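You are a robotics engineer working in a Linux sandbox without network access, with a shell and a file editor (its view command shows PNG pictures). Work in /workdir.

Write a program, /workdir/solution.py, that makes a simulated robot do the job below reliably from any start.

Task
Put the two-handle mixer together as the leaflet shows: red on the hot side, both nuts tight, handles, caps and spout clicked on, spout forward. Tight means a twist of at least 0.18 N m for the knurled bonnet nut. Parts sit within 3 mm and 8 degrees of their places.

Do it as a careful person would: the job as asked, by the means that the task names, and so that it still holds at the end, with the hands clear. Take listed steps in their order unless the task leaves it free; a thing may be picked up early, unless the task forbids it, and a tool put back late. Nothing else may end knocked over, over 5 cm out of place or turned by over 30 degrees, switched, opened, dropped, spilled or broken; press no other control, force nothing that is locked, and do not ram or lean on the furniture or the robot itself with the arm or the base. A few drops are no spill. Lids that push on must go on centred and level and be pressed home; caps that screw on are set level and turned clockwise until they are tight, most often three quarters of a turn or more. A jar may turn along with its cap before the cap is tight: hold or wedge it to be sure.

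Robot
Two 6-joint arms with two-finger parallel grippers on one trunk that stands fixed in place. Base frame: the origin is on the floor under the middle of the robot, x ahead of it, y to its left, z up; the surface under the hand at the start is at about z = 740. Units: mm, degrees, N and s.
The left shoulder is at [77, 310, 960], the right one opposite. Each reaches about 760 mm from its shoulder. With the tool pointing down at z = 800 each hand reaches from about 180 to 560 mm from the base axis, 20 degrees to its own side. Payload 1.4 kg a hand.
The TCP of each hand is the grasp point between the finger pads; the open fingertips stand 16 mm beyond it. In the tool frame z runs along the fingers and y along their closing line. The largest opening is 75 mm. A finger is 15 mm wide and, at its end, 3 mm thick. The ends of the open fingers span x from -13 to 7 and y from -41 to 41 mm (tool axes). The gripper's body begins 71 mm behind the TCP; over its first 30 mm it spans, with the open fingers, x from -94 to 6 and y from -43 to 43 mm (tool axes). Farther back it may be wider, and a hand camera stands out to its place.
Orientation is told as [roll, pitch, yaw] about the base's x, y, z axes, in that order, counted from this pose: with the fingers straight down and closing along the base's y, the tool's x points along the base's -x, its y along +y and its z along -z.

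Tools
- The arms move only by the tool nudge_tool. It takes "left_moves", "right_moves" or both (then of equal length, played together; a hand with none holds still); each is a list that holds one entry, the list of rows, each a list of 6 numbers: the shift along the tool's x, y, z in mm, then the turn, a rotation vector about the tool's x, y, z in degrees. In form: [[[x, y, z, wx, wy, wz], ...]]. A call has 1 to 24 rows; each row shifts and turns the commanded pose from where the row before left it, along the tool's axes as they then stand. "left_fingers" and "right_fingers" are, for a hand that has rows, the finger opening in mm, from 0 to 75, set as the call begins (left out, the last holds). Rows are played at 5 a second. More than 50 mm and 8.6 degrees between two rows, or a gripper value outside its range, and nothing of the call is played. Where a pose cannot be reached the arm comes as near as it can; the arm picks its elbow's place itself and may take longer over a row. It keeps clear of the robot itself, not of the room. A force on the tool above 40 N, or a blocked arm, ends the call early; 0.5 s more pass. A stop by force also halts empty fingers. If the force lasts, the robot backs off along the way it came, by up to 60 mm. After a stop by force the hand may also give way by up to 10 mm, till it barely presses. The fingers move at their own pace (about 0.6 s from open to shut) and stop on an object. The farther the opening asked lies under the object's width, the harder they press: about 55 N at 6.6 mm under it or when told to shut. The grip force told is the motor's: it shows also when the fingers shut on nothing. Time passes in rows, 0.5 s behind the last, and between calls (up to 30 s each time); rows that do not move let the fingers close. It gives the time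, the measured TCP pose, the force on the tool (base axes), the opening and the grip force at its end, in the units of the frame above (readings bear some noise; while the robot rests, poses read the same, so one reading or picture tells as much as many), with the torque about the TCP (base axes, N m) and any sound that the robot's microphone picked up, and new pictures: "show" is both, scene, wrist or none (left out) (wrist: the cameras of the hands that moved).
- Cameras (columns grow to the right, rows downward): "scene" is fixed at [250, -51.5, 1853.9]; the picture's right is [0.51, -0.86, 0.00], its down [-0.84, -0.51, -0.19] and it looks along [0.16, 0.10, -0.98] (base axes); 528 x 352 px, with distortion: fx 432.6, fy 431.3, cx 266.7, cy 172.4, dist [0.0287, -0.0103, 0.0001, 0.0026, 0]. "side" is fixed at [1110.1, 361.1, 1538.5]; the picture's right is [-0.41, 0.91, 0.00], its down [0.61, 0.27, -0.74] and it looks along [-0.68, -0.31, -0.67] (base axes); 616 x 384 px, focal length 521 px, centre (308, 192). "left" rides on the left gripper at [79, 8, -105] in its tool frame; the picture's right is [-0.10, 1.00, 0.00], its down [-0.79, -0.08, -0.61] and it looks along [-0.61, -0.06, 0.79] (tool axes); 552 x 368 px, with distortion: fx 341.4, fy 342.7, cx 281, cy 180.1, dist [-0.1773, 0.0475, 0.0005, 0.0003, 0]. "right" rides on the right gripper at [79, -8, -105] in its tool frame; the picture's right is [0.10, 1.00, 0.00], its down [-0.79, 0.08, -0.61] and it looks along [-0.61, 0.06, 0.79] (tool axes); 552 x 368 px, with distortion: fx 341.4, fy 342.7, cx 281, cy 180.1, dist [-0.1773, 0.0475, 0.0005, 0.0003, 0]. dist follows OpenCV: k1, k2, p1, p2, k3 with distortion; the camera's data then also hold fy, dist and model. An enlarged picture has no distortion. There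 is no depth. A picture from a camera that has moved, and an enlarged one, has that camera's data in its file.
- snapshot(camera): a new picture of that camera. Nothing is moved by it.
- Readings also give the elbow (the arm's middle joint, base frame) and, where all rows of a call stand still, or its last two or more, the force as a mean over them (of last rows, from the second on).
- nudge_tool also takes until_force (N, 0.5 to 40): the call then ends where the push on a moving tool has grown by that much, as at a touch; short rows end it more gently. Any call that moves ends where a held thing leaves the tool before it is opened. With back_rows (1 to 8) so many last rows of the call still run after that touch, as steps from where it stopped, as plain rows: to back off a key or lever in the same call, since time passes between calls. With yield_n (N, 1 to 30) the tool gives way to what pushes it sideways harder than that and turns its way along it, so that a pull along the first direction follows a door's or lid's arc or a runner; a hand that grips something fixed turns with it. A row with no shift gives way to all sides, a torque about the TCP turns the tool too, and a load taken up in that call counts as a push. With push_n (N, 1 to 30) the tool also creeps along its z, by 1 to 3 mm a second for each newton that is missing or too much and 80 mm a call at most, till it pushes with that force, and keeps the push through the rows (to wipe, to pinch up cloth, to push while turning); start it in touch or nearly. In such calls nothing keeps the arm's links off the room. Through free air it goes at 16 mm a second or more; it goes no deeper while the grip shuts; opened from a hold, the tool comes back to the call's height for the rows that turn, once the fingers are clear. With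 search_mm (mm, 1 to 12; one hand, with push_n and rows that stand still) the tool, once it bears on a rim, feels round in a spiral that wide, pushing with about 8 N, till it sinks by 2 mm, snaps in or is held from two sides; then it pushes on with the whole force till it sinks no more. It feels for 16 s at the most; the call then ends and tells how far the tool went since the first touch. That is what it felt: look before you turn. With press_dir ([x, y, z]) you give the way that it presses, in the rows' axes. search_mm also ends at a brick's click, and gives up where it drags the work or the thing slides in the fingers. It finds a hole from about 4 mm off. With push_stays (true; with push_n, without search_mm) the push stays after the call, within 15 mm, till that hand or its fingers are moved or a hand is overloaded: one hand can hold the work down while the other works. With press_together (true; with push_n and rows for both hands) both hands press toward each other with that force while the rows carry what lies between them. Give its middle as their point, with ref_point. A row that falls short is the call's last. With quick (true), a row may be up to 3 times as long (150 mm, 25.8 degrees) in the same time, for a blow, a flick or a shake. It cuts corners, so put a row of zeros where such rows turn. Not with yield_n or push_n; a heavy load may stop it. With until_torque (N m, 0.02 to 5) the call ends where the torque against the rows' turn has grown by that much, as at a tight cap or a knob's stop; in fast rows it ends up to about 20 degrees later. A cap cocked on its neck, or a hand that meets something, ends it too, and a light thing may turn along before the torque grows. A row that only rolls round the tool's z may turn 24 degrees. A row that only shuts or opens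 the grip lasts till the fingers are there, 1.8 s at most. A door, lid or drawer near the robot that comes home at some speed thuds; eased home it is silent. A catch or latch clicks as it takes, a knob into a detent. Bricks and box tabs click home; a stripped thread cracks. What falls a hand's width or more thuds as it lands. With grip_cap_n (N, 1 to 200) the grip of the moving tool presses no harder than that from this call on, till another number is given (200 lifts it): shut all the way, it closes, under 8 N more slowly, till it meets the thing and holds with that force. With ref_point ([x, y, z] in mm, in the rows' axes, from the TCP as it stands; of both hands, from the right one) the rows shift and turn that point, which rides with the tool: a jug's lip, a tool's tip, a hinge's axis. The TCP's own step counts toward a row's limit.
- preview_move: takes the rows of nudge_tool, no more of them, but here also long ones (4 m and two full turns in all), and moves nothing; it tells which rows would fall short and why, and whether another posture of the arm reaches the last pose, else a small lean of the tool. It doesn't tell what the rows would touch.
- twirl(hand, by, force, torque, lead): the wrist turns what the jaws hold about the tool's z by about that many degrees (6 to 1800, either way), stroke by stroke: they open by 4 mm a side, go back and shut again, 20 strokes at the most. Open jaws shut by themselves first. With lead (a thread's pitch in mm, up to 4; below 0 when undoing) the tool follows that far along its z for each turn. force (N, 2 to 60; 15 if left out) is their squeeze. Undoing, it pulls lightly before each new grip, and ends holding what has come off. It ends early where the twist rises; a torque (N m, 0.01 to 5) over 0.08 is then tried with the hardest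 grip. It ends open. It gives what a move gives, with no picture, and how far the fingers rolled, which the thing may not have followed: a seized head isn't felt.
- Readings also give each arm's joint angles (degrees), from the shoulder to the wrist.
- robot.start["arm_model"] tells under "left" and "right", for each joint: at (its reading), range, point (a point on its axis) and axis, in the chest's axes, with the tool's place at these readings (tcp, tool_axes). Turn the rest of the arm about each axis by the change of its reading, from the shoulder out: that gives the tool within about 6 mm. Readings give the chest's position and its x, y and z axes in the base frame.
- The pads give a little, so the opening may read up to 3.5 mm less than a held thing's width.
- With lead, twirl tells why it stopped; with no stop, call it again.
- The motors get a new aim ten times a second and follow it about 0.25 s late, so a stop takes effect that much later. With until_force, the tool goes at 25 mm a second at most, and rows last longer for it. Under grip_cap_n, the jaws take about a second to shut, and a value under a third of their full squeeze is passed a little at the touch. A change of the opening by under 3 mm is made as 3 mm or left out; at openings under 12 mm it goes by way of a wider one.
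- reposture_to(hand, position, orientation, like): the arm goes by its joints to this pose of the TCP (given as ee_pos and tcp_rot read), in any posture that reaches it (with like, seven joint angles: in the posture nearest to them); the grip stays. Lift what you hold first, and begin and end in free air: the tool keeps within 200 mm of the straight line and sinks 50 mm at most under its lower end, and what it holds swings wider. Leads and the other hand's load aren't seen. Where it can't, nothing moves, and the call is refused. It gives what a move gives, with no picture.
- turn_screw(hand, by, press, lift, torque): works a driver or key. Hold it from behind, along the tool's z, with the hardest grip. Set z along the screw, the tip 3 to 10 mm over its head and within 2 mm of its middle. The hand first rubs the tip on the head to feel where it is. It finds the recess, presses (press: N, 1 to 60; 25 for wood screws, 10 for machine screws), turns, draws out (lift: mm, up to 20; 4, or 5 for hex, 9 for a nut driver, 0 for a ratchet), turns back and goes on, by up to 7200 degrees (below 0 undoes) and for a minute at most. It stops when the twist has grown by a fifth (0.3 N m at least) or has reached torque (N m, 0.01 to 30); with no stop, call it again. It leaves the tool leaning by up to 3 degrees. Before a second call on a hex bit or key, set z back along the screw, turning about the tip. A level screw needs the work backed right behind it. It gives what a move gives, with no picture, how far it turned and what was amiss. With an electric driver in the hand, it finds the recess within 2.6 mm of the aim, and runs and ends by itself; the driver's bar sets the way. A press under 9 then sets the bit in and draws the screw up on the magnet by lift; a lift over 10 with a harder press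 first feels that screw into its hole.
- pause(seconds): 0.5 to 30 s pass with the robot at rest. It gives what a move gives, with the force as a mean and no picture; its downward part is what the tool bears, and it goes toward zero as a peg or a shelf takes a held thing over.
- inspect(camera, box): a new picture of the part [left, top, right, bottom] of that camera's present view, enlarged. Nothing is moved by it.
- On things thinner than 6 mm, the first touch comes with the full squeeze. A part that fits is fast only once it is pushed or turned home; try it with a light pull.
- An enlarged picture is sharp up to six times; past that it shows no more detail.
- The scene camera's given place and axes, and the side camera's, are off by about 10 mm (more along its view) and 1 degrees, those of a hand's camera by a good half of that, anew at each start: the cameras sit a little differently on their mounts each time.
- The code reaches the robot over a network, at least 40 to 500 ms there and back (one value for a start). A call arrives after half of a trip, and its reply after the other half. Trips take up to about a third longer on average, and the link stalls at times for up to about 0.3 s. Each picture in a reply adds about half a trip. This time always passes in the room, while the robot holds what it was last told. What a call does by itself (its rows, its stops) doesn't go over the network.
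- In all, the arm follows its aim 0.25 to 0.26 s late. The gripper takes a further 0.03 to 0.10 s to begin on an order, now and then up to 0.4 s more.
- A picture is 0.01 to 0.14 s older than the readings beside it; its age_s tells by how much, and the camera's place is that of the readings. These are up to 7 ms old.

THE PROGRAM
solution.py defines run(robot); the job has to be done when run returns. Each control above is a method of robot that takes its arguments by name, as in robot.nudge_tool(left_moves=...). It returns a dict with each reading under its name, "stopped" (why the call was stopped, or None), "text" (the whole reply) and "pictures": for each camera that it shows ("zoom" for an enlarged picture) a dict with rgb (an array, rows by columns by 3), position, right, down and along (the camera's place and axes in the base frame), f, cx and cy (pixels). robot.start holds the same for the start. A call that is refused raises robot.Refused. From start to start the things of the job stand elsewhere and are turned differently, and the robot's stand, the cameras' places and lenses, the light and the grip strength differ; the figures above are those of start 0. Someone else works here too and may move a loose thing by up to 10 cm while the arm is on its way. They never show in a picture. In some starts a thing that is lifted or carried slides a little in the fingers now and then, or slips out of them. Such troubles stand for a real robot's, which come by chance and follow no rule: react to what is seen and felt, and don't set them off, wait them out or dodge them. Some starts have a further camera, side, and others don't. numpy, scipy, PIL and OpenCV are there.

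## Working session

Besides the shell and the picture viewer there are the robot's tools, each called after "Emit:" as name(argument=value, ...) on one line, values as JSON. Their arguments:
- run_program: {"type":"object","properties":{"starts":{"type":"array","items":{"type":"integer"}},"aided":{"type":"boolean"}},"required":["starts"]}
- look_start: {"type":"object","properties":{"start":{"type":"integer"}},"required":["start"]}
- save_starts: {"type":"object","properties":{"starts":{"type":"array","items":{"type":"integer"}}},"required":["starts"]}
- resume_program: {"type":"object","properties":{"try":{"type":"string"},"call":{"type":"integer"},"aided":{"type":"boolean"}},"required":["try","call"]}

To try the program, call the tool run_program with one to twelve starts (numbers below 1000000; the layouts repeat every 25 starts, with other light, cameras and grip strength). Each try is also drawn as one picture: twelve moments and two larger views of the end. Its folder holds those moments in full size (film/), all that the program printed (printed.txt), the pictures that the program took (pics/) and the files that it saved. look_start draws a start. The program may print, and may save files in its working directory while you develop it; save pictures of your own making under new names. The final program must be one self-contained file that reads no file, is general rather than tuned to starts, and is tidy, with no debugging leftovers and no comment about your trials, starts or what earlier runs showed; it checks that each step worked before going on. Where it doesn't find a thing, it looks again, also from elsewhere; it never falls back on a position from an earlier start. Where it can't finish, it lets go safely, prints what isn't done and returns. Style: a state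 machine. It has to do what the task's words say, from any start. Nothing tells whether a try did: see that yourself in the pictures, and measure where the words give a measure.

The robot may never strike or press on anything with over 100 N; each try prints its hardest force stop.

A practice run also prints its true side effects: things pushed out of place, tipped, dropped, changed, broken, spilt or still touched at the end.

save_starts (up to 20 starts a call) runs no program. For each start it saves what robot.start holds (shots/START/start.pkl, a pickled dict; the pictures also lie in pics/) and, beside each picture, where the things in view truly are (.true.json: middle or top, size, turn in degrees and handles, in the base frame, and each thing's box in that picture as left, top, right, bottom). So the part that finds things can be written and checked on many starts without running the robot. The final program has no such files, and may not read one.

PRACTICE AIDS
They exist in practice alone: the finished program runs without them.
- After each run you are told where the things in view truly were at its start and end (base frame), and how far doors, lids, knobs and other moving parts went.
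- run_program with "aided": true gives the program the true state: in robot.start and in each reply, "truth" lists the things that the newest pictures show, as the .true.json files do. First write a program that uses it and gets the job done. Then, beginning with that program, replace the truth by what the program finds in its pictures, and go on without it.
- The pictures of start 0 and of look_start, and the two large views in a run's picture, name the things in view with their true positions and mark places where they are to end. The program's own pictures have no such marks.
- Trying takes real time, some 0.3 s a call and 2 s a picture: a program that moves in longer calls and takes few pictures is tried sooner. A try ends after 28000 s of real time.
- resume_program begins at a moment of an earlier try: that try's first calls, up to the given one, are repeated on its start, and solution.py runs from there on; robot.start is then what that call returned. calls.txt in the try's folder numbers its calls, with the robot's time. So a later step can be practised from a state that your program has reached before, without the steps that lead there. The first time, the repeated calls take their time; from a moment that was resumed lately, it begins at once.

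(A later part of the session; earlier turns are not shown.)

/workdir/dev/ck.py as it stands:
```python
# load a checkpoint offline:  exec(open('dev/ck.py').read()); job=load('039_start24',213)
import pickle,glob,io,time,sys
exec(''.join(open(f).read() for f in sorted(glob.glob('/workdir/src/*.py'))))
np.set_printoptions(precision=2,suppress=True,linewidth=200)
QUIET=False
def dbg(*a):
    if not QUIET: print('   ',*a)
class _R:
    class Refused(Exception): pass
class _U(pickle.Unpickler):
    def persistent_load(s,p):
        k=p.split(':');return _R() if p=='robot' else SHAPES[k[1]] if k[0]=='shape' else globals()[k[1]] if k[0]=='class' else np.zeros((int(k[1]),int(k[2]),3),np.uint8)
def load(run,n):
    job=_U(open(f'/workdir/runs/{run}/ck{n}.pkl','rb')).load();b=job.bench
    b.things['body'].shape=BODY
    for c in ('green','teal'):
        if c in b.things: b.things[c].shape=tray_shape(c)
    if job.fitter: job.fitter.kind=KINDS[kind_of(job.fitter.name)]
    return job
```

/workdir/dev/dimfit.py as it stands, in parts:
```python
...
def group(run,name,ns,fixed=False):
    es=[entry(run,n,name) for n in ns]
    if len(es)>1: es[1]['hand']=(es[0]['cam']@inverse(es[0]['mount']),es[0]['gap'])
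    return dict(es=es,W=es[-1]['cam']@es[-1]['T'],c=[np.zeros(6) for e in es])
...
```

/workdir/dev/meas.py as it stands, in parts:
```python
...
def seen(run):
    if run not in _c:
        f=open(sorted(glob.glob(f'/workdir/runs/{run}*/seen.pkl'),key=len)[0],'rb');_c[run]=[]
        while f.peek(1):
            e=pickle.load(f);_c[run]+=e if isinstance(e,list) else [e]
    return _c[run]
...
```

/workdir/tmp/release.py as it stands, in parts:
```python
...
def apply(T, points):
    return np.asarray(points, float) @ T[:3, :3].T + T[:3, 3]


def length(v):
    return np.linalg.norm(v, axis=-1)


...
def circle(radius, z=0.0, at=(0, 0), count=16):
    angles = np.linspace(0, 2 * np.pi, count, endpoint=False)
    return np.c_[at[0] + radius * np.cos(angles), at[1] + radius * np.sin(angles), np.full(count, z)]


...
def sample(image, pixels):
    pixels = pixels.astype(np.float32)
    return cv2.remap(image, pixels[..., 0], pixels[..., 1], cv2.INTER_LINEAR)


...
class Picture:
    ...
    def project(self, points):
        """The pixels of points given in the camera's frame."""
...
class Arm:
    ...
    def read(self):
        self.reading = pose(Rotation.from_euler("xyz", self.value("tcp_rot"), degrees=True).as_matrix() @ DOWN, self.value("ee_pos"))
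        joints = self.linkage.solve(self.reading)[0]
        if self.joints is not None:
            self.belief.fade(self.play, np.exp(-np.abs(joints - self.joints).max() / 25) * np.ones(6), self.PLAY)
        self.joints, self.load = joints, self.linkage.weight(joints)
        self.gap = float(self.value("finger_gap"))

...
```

View /workdir/tmp/a.png

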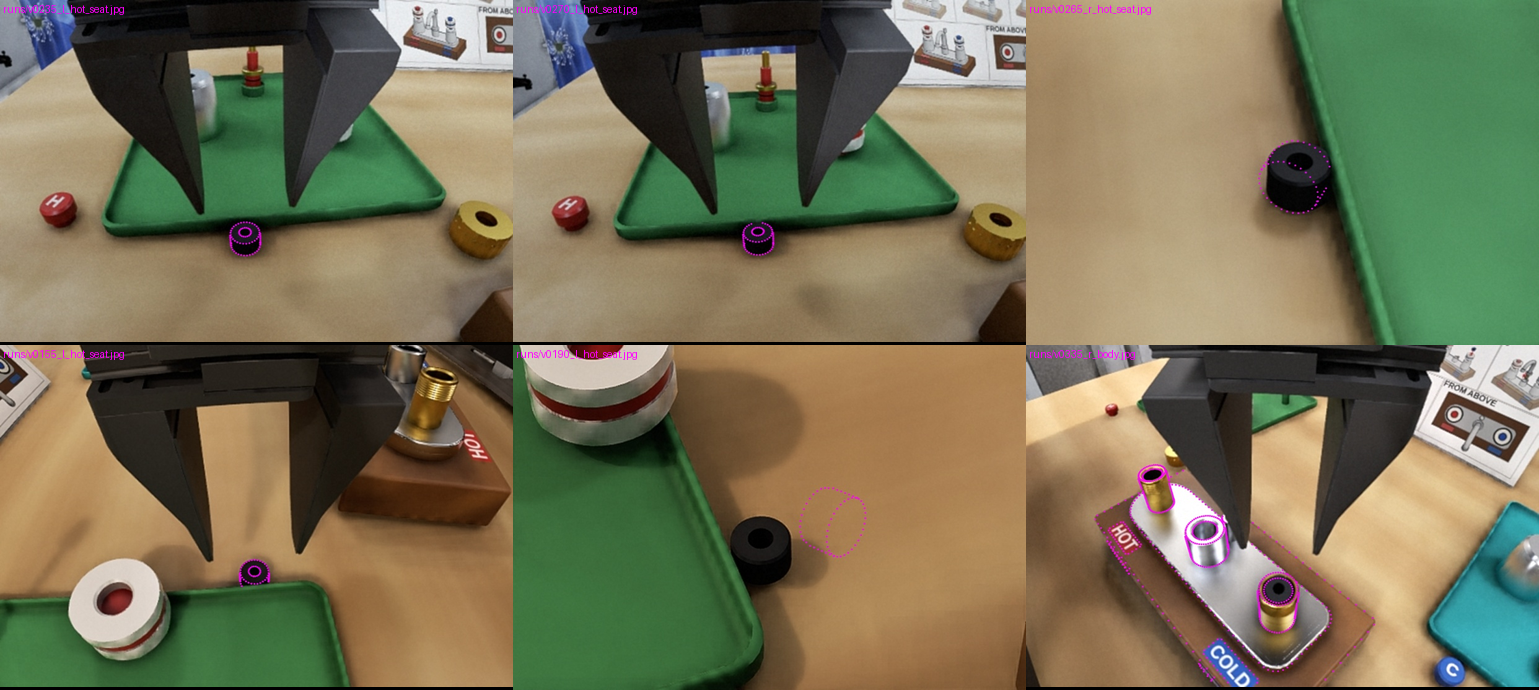

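```bash
cd /workdir; grep -A22 "== INSERT \['cold seat" runs/040_start39/log.txt | cut -c1-140; grep -A24 "== INSERT \['cold cartridge" runs/040_start39/log.txt | cut -c1-140; python3 - <<'E'
import cv2
im=cv2.imread('/workdir/runs/040_start39/v0335_r_body.jpg');cv2.imwrite('/workdir/tmp/b.jpg',cv2.resize(im[330:500,320:520],None,fx=3,fy=3,interpolation=cv2.INTER_CUBIC))
E
ls runs/040_start39 | grep "v033\|v034"
```

```text
320 == INSERT ['cold seat'] t=426 real=992 cpu=57
324   see body 0.44 rz:0.42 lz:0.46 moved [ 0. -0.  0.  0.  0.  0.]
324   see cold seat 0.41 rz:0.33 lz:0.48 | rz:0.37 lz:0.49 | lz:0.39 rz:0.33 moved [-0.   0.2 -0.2 -0.2  0.   0. ]
326    settle 1 [-0.1 -0.4 -1.4] [0.  0.  0.  0.1 0.2 0. ]
327    lower 85.6 [-0.4  0.2 86.5] [ 1.7  1.2 -0.5]
328    lower 82.6 [ 0.1  1.1 85.1] [0.1 0.2 1. ]
329    lower 79.6 [ 0.6  0.7 83. ] [-0.1  0.5  2. ]
330    lower 76.6 [ 0.1  0.6 82.7] [-0.5 -0.2  6.3]
331    lower 73.6 [ 0.2  0.7 82.6] [0.1 1.2 6.7]
332    lower 70.6 [ 0.2  0.7 82.6] [1.3 1.2 7.7]
332 == FASTEN ['cold seat'] t=445 real=1030 cpu=58
332 == CHECK ['cold seat'] t=445 real=1030 cpu=58
335   see body 0.49 r:0.49 | r:0.49 moved [ 0.  0.  0.  0.  0. -0.]
338   see body 0.43 sz:0.43 | sz:0.44 moved [0. 0. 0. 0. 0. 0.]
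338    well (76, 0) 35.261192
338 == ADVANCE ['cold seat'] t=459 real=1057 cpu=59
338 == SURVEY ['hot cartridge'] t=459 real=1057 cpu=59
355   see body 0.43 sz:0.43 | sz:0.43 moved [0. 0. 0. 0. 0. 0.]
355    body [301.2  -4.6 -88.7] {'cold cap': [[378, -193]], 'hot handle': [[506, 222]], 'cold cartridge': [[594, -263]], 'cold handle': [[52
355 == FETCH ['hot cartridge'] t=459 real=1085 cpu=63
356   see hot cartridge 0.55 sz:0.55 moved [-0.5 -0.3  0.  -0.2  0.  -0. ]
356       option 16 left 0 25 35 33.4 True 18.3
357   see hot cartridge 0.56 l:0.56 moved [-0.   0.1 -0.   0.3 -0.   0. ]
431 == INSERT ['cold cartridge'] t=584 real=1344 cpu=79
435   see body 0.50 rz:0.50 lz:0.50 moved [0. 0. 0. 0. 0. 0.]
435   see cold cartridge 0.66 rz:0.66 lz:0.66 moved [ 0.  -0.1  0.  -0.  -0.1  0. ]
439    settle 3 [ 0.1  0.4 -0.7] [ 0.   0.   0.  -0.2  0.4  0. ]
440    lower 86.3 [ 0.3  0.7 86.9] [-0.2  0.6  1.4]
441    lower 83.3 [ 1.   0.3 84.2] [ 2.8  3.4 -0.2]
442    lower 80.3 [ 0.2  0.4 81.2] [0.  0.6 1.4]
443    lower 77.3 [ 0.4  0.5 78.1] [-0.5  0.2  1.9]
444    lower 71.3 [-0.2 -0.  71.3] [-0.5  0.1  3.4]
445    lower 65.3 [ 0.2  0.5 66.4] [-1.   0.7  1.3]
446    lower 62.3 [ 0.3 -0.5 63.6] [-1.3 -0.1  1. ]
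447    lower 59.3 [-0.   0.6 61.2] [ 0.2 -0.1  2.5]
448    lower 56.3 [-0.1  0.7 61.1] [0.5 0.3 5.4]
449    lower 53.3 [-0.2  0.7 60.8] [-0.6 -0.9  8.9]
450    lower 50.3 [-0.2  0.9 60.7] [ 0.  -0.9 10.6]
450 == FASTEN ['cold cartridge'] t=611 real=1400 cpu=80
450 == CHECK ['cold cartridge'] t=611 real=1400 cpu=80
453   see body 0.49 r:0.49 | r:0.49 moved [-0. -0.  0.  0.  0. -0.]
455   see body 0.51 rz:0.51 lz:0.52 moved [-0. -0.  0.  0.  0. -0.]
455   see cold cartridge 0.58 rz:0.63 lz:0.53 | rz:0.66 lz:0.56 | lz:0.57 rz:0.62 moved [-0.1  0.3 -0.5 -0.4 -0.2 -0. ]
455    INSPECT cold cartridge 0.5781404459251223 [-0.27  0.13 -0.49 -0.33 -0.35 39.99]
455 == ADVANCE ['cold cartridge'] t=618 real=1418 cpu=82
455 == SURVEY ['hot nut'] t=618 real=1418 cpu=82
474   see body 0.45 sz:0.45 | sz:0.46 moved [-0.  0.  0.  0.  0. -0.]
474    body [301.2  -4.6 -88.7] {'cold cap': [[378, -193]], 'hot handle': [[505, 222]], 'cold handle': [[520, -288]], 'hot cap': [[361, 394]
v0335_r_body.jpg
v0338_s_body.jpg
```

View /workdir/tmp/b.jpg

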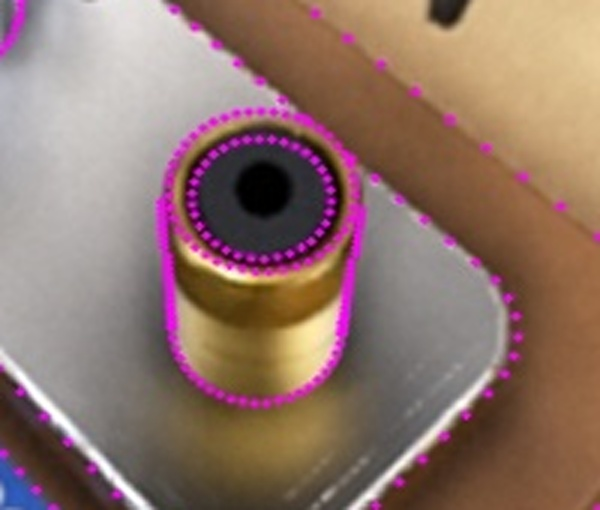

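```bash
cd /workdir; cat > tmp/w3.py <<'E'
exec(open('/workdir/dev/ck.py').read())
import re
tiles=[]
def handle(e,w,tag):
    img=cv2.imdecode(e['png'],1);pic=Picture(dict(e['data'],rgb=img),None);T=e['T']
    def b(pts,f=np.median): return f(sample(pic.image,pic.project(apply(T,pts))[None]).max(2))
    med=b(np.concatenate([circle(r,82,w) for r in (2,4,6)]))
    cs=[round(float(b(circle(1.5,z,w)))) for z in (78,82,86,90)]
    print(tag,round(float(med)),cs)
    c=pic.project(apply(T,(*w,86)));s=length(pic.project(apply(T,(w[0]+15,w[1],86)))-c)
    M=np.array([[60/s,0,60-c[0]*60/s],[0,60/s,60-c[1]*60/s]]);tiles.append(cv2.warpAffine(img,M,(120,120),flags=cv2.INTER_CUBIC)[...,::-1])
for d in sorted(glob.glob('/workdir/runs/051_*'))+['/workdir/runs/040_start39']:
    txt=open(d+'/log.txt').read();ws={int(m.group(1)):(int(m.group(2)),0) for m in re.finditer(r'(\d+) +well \((-?\d+)',txt)}
    if '040' in d: ws={335:(76,0),338:(76,0)}
    f=open(d+'/seen.pkl','rb')
    while True:
        try: e=pickle.load(f)
        except Exception: break
        if e['n']>max(ws)+2: break
        n=[k for k in ws if k-('040' in d)*1<=e['n']<=k]
        if e['name']=='body' and n: handle(e,ws[n[0]],d[-8:]+' %d'%e['n'])
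while len(tiles)%10: tiles.append(tiles[0]*0)
cv2.imwrite('/workdir/tmp/a.png',np.vstack([np.hstack(tiles[i:i+10]) for i in range(0,len(tiles),10)]))
E
python3 tmp/w3.py | awk '{printf "%s | ", $0} NR%3==0 {print ""}'
```

```text
start118 184 38 [38, 32, 26, 29] | start118 186 45 [40, 34, 29, 32] | start118 229 1 [0, 0, 0, 1] | 
start118 248 55 [56, 43, 33, 34] | start118 283 2 [1, 1, 1, 1] | start121 230 58 [67, 55, 43, 36] | 
start121 259 51 [57, 45, 35, 34] | start121 295 48 [54, 44, 35, 28] | start121 335 2 [3, 2, 2, 2] | 
start121 354 57 [68, 58, 47, 37] | start121 390 2 [4, 1, 1, 1] | start122 224 47 [49, 40, 32, 28] | 
start122 260 2 [1, 1, 1, 1] | start122 279 50 [28, 32, 46, 54] | start122 317 1 [0, 1, 1, 2] | 
start224 142 42 [32, 33, 44, 52] | start224 185 2 [1, 2, 2, 2] | start224 204 51 [60, 51, 41, 33] | 
start224 241 2 [2, 1, 1, 1] | start227 147 50 [39, 42, 53, 57] | start227 182 2 [2, 1, 2, 2] | 
start227 201 63 [61, 50, 39, 42] | start227 240 2 [1, 1, 1, 1] | start229 207 28 [20, 22, 23, 28] | 
start229 242 1 [0, 0, 0, 1] | start229 261 39 [39, 32, 26, 28] | start229 299 1 [1, 1, 0, 0] | 
start243 145 55 [54, 44, 35, 37] | start243 147 54 [53, 42, 33, 36] | start243 201 51 [52, 41, 33, 34] | 
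start243 268 2 [2, 2, 1, 1] | start243 287 59 [63, 49, 38, 38] | start243 324 2 [1, 1, 1, 1] | 
start280 150 45 [47, 38, 30, 33] | start280 184 39 [35, 28, 26, 28] | start280 223 44 [48, 38, 29, 30] | 
start280 277 1 [0, 0, 0, 0] | start280 296 48 [54, 44, 35, 27] | start280 338 2 [1, 1, 1, 0] | 
start288 144 30 [20, 22, 26, 35] | start288 185 2 [1, 0, 0, 0] | start288 204 51 [47, 38, 35, 38] | 
start288 240 2 [2, 2, 1, 1] | start293 144 51 [53, 46, 39, 36] | start293 166 51 [54, 47, 41, 34] | 
start293 206 2 [2, 1, 1, 2] | start293 225 54 [36, 37, 46, 52] | start293 266 2 [0, 0, 1, 1] | 
_start39 335 40 [51, 5, 1, 10] | _start39 338 35 [4, 4, 6, 11] | 
```

View /workdir/tmp/a.png

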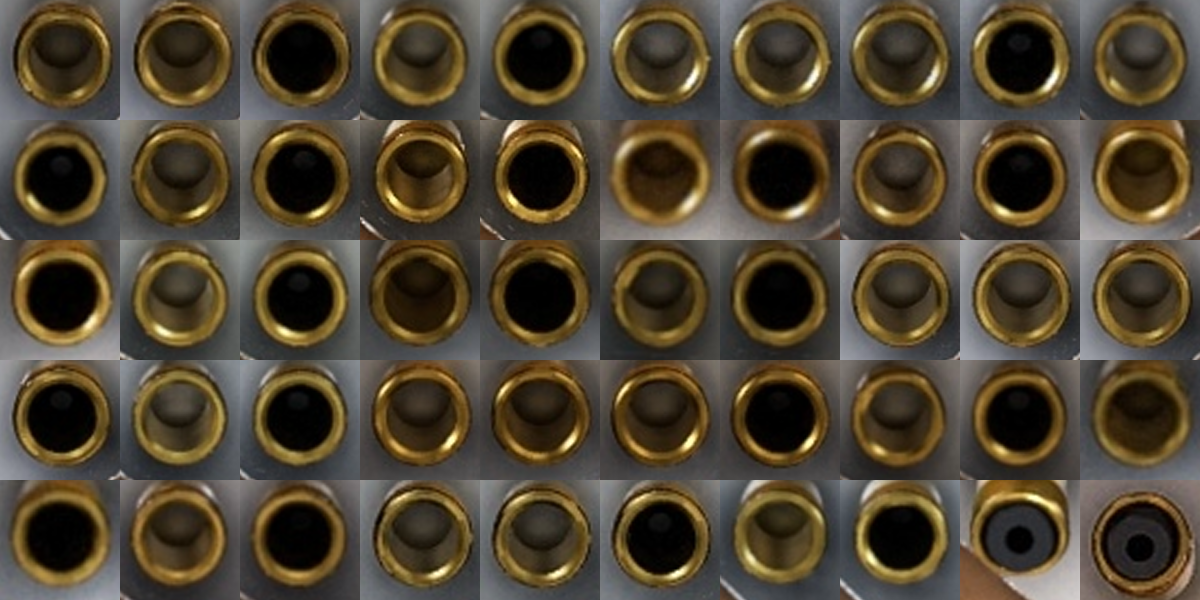

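```bash
cd /workdir; ls; wc -l src/*; cat src/g_survey.py
```

```text
dev
pics
runs
shots
solution.py
src
start0
tmp
   161 src/a_geometry.py
   245 src/b_shapes.py
   155 src/c_vision.py
   135 src/d_belief.py
   179 src/e_arm.py
   204 src/f_bench.py
   230 src/g_survey.py
   140 src/gs_search.py
   122 src/h_body.py
   460 src/i_parts.py
   170 src/j_job.py
  2201 total


# ---------------------------------------------------------------- finding things on the table

CORNER, EXTENT = np.array([140, -680]), np.array([560, 1240])
HUES = {"red": (358, 18, 0.45), "blue": (219, 20, 0.25), "green": (127, 32, 0.3), "teal": (180, 20, 0.4), "brass": (48, 13, 0.3)}
PAINTS = {"hot": "red", "cold": "blue"}

# From above: the height of a part's top face, the radii of its edges, the colours between two radii, and the usual score.
LOOKS = {
    "handle": (31, [21.2], [("paint", 0, 6), ("pale", 11, 19)], 0.52),
    "bell": (49, [18.2, 6.6], [("pale", 8, 16)], 0.61),
    "nut": (17, [15.9, 6.5], [("black", 0, 5), ("bright", 8, 14)], 0.68),
    "cartridge": (28, [11.4], [("brass", 6, 11), ("paint", 0, 8)], 0.25),
    "cap": (15, [10.7], [("paint", 5, 9)], 0.55),
    "seat": (8, [8.1], [("black", 0, 7), ("bright", 11, 15)], 0.57),
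}


def ramp(value, zero, one):
    return np.clip((value - zero) / (one - zero), 0, 1)


class Plan:
    """What undistorted pictures show at some height, seen from above at one pixel a millimetre."""

    def __init__(self, pictures, height):
        image = np.full((*EXTENT, 3), 128, np.float32)
        for picture in pictures:
            T = inverse(picture.camera.T) @ shift(*CORNER, TABLE + height)
            lens = np.r_[np.c_[np.diag(picture.focal), picture.centre], [UP]]
            cv2.warpPerspective(picture.image, lens @ T[:3, [1, 0, 3]], image.shape[1::-1], image,
                                cv2.INTER_LINEAR | cv2.WARP_INVERSE_MAP, cv2.BORDER_TRANSPARENT)
        self.image, self.hsv = image, cv2.split(cv2.cvtColor(image / 255, cv2.COLOR_RGB2HSV))

    def colour(self, name):
        hue, saturation, value = self.hsv
        if name == "black":
            return ramp(value, 0.4, 0.25) * ramp(saturation * value, 0.15, 0.08)
        if name == "bright":
            return ramp(value, 0.2, 0.35)
        if name == "pale":
            return ramp(saturation, 0.3, 0.2) * ramp(value, 0.3, 0.4)
        middle, width, least = HUES[name]
        return ramp(np.abs(wrap(hue - middle)), width, 0.6 * width) * ramp(saturation, least, least + 0.1) * ramp(value, 0.1, 0.2)

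    def share(self, colour, inner, outer):
        """For each pixel, how much of the band round it has the colour."""
        radius = np.hypot(*np.mgrid[-outer:outer + 1, -outer:outer + 1])
        band = (radius >= inner) & (radius <= outer)
        return cv2.filter2D(self.colour(colour), -1, band / band.sum()).clip(0)

    def roundness(self, radius):
        """For each pixel, how well edges run round it at this radius."""
        y, x = np.mgrid[-24:25, -24:25]
        band, angle = np.exp(-((np.hypot(x, y) - radius) / 0.9) ** 2), 2 * np.arctan2(y, x)
        return sum(cv2.filter2D(self.grain[..., i], -1, wave(angle) * band / band.sum())
                   for i, wave in enumerate((np.cos, np.sin))).clip(0)

    @cached_property
    def grain(self):
        return edge_grain(self.image)

    @staticmethod
    def peaks(score, least):
        """The best places of a score, each as (score, xy)."""
        spots = np.argwhere((score == cv2.dilate(score, np.ones((15, 15)))) & (score > least))
        return sorted(((score[tuple(spot)], CORNER + spot) for spot in spots), key=lambda peak: -peak[0])[:10]

    def parts(self, kind, paint):
        _, radii, bands, usual = LOOKS[kind]
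        edges = np.prod([self.roundness(radius) for radius in radii], 0) ** (1 / len(radii))
        shares = [ramp(self.share(paint if colour == "paint" else colour, *band), 0, 0.7) for colour, *band in bands]
        return self.peaks(edges * np.sqrt(np.prod(shares, 0)) / usual, 0.5)

    def trays(self, colour):
        """Both ways that the tray of this colour may lie."""
        mask = cv2.morphologyEx((self.colour(colour) > 0.5).astype(np.uint8), cv2.MORPH_OPEN, np.ones((5, 5)))
        outlines = [each for each in cv2.findContours(mask, cv2.RETR_EXTERNAL, cv2.CHAIN_APPROX_SIMPLE)[0] if cv2.contourArea(each) > 20000]
        if not outlines:
            return []
        middle, size, angle = cv2.minAreaRect(max(outlines, key=cv2.contourArea)[..., ::-1].copy())
        return [flat(*(CORNER + middle), TABLE, angle + 90 * (size[0] > size[1]) + turn) for turn in (0, 180)]

    def bodies(self):
        """The poses of the body that a red and a blue patch, taken for its labels, would give."""
        reds, blues = (self.peaks(cv2.GaussianBlur(self.colour(colour), (0, 0), 12), 0.08) for colour in PAINTS.values())
        pairs = [(abs(length(blue - red) - 152), red, blue) for _, red in reds for _, blue in blues]
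        return [flat(*(red + blue) / 2, TABLE, bearing(blue - red)) @ shift(y=42.7)
                for miss, red, blue in sorted(pairs, key=lambda pair: pair[0]) if miss < 20]


def kind_of(name):
    return name.split()[-1]


class Surveyor:
    """Finds the body, the trays and the parts that stand where they can be taken."""

    def __init__(self, bench):
        self.bench, self.things, self.pictures = bench, bench.things, []
        self.before = {}         # for each part, the last pictures in which it stood undisturbed
        self.doubtful = set()    # the parts that have moved since, and may no longer stand upright

    def tiles(self):
        """Enlarged pictures that cover the scene camera's view."""
        camera = self.bench.scene
        size = camera.first.size // 4
        return [camera.enlarged(size * cell - 2, size + 4) for cell in np.ndindex(4, 4)]

    def looks(self):
        """Pictures of the table: first the scene camera's, then the free hands', one region after another."""
        bench = self.bench
        yield self.pictures
        for arm in bench.arms.values():
            for x, y in [] if bench.carried(arm) else [(480, 0), (330, 0), (480, 250), (330, 250), (330, 480)]:
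                bench.park(bench.other(arm))
                views = [(yaw * arm.side, lean, 380) for lean in range(-10, 40, 10) for yaw in (0, -40, 40)]
                if bench.view(arm, np.array([x, y * arm.side, TABLE]), views, 75):
                    yield [arm.camera.enlarged((0, 0), arm.camera.first.size)]

    def find_body(self):
        bench, body = self.bench, self.things.get("body")
        if body and bench.see([bench.scene.close_up(body.skin, 4)], body, body.slid(8)):
            return True
        for pictures in self.looks():
            camera = pictures[0].camera
            for T in Plan(pictures, 37.6).bodies()[:3]:
                body = bench.note("body", BODY, T, [3, 3, 0, 0, 0, 3], camera)
                if bench.see([camera.close_up(body.skin, 4)], body):
                    return True
        return False

    def footing(self, place, radius):
        """How high a part stands at a place, and how far that may be off in height and tilt."""
        for height, size in ((49.5, (105, 30)), (35.5, (125, 55))):
            if (np.abs(apply(inverse(self.things["body"].T), (*place, TABLE))[:2]) < size).all():
                return TABLE + height, [4, 9, 9]
        for colour in SOCKETS.keys() & self.things.keys():
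            inside = ((108, 118) - np.abs(apply(inverse(self.things[colour].T), (*place, TABLE))[:2])).min()
            if abs(inside) < radius + 3:
                return TABLE + TRAY_FLOOR * (inside > 0), [2.5, 9, 9]
            if inside > 0:
                return TABLE + TRAY_FLOOR, [0.3, 1, 1]
        return TABLE, [0.3, 1, 1]

    def standing_parts(self, names):
        """The places beside the body where the named parts may stand, by kind and colour, the likeliest first."""
        peaks, taken, found = [], [], defaultdict(list)
        sockets = [(apply(self.things[colour].T, (*at, 0))[:2], 2) for colour in SOCKETS.keys() & self.things.keys() for at in SOCKETS[colour].values()]
        for kind in LOOKS.keys() & map(kind_of, names):
            height, radii, bands, _ = LOOKS[kind]
            plan = Plan(self.pictures, height + 2)
            for side in PAINTS if any(band[0] == "paint" for band in bands) else [""]:
                peaks += [(score, place, radii[0], f"{side} {kind}".strip()) for score, place in plan.parts(kind, PAINTS.get(side))]
        for _, place, radius, label in sorted(peaks, key=lambda peak: -peak[0]):
            beside = place[0] > 165 and self.footing(place, radius)[0] < TABLE + 10
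            others = taken + sockets * (kind_of(label) != "cartridge")
            if beside and all(length(place - other) > size + radius - 4 for other, size in others):
                found[label].append(place)
                taken.append((place, radius))
        return dict(found)

    def find_trays(self, found):
        plan, cartridges = Plan(self.pictures, 9), found.get("hot cartridge", []) + found.get("cold cartridge", [])
        for colour, sockets in SOCKETS.items():
            socket, poses = (*next(iter(sockets.values())), 0), plan.trays(colour)
            if colour in self.things:
                poses = [T for T in poses if T[:3, 0] @ self.things[colour].T[:3, 0] > 0]
            if poses:
                T = min(poses, key=lambda T: min([length(apply(T, socket)[:2] - place) for place in cartridges] + [30 - T[0, 1]]))
                self.bench.note(colour, tray_shape(colour), T, [2, 2, 0, 0, 0, 1], self.bench.scene)

    def allot(self, found, names):
        """Gives each part its place: the old one if that is still taken, else one of the likeliest; the hot ones get the left ones."""
        places = {}
        for label, spots in found.items():
            wanting = [name for name in names if label in (name, kind_of(name))]
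            for name in (self.things.keys() & wanting) - self.doubtful:
                places.update({name: spot for spot in spots if length(spot - self.things[name].T[:2, 3]) < 8})
            wanting = [name for name in wanting if name not in places]
            spots = [spot for spot in spots if all(spot is not place for place in places.values())][:len(wanting)]
            if len(spots) == 1 and spots[0][1] < 0:
                wanting.reverse()
            places.update(zip(wanting, sorted(spots, key=lambda spot: -spot[1])))
            self.doubtful |= self.before.keys() & wanting
        return places

    def find_parts(self, found, names):
        """Enters the named parts that stand in the pictures or that a tray should hold, and gives their names."""
        places = self.allot(found, names)
        for name, place in places.items():
            height, sigmas = self.footing(place, LOOKS[kind_of(name)][1][0])
            self.bench.note(name, SHAPES[kind_of(name)], flat(*place, height), [1.5, 1.5, *sigmas, 3], self.bench.scene)
        for name, colour in (("rod", "green"), ("spout", "teal")):
            if name in names and colour in self.things:
                places[name] = self.things[colour].T @ shift(*SOCKETS[colour][name], TRAY_FLOOR)
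                self.bench.note(name, SHAPES[name], places[name], [2, 2, 1, 2, 2, 4], self.bench.scene)
        return set(places)

    def survey(self, names):
        """Looks over the whole table for the body and the named parts; forgets those that it does not find."""
        self.bench.park_both()
        self.pictures = self.tiles()
        if not self.find_body():
            raise Trouble("the body is not to be seen")
        found = self.standing_parts(names)
        self.find_trays(found)
        seen = self.find_parts(found, names)
        dbg('body', Hauler(self.bench).place.round(1), {k: [p.tolist() for p in v] for k, v in found.items()}, 'missing', set(names) - seen, 'doubtful', self.doubtful & set(names))
        self.before.update(dict.fromkeys(seen - self.doubtful, self.pictures))
        for name in set(names) - seen:
            self.things.pop(name, None)
            self.doubtful.add(name)

    def brightness(self, well):
        """How bright a well looks inside to a hand's camera that is nearly straight above it."""
        bench, body = self.bench, self.things["body"]
        mouth, inside = apply(body.T, (*well, 86)), np.concatenate([circle(radius, 82, well) for radius in (2, 4, 6)])
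        views = [(yaw, lean, distance, 0.42) for lean in range(-5, 16, 5) for distance in (220, 190) for yaw in (0, -30, 30)]
        for arm in sorted(bench.arms.values(), key=lambda arm: -arm.side * mouth[1]):
            bench.park(bench.other(arm))
            picture = bench.view(arm, mouth, views, 75)
            if picture and bench.see([picture], body, body.slid(8)):
                spots = apply(inverse(arm.camera.T) @ body.T, inside)
                dbg('well', well, 'slant', np.degrees(np.arccos(unit(arm.camera.T[:3, 3] - mouth)[2])).round(), picture.project(spots).mean(0).round(), np.median(sample(picture.image, picture.project(spots)[None]).max(2)))
                bench.park(arm)
                if picture.shows(spots).all():
                    return np.median(sample(picture.image, picture.project(spots)[None]).max(2))
        raise Trouble("a well is not to be seen")
```

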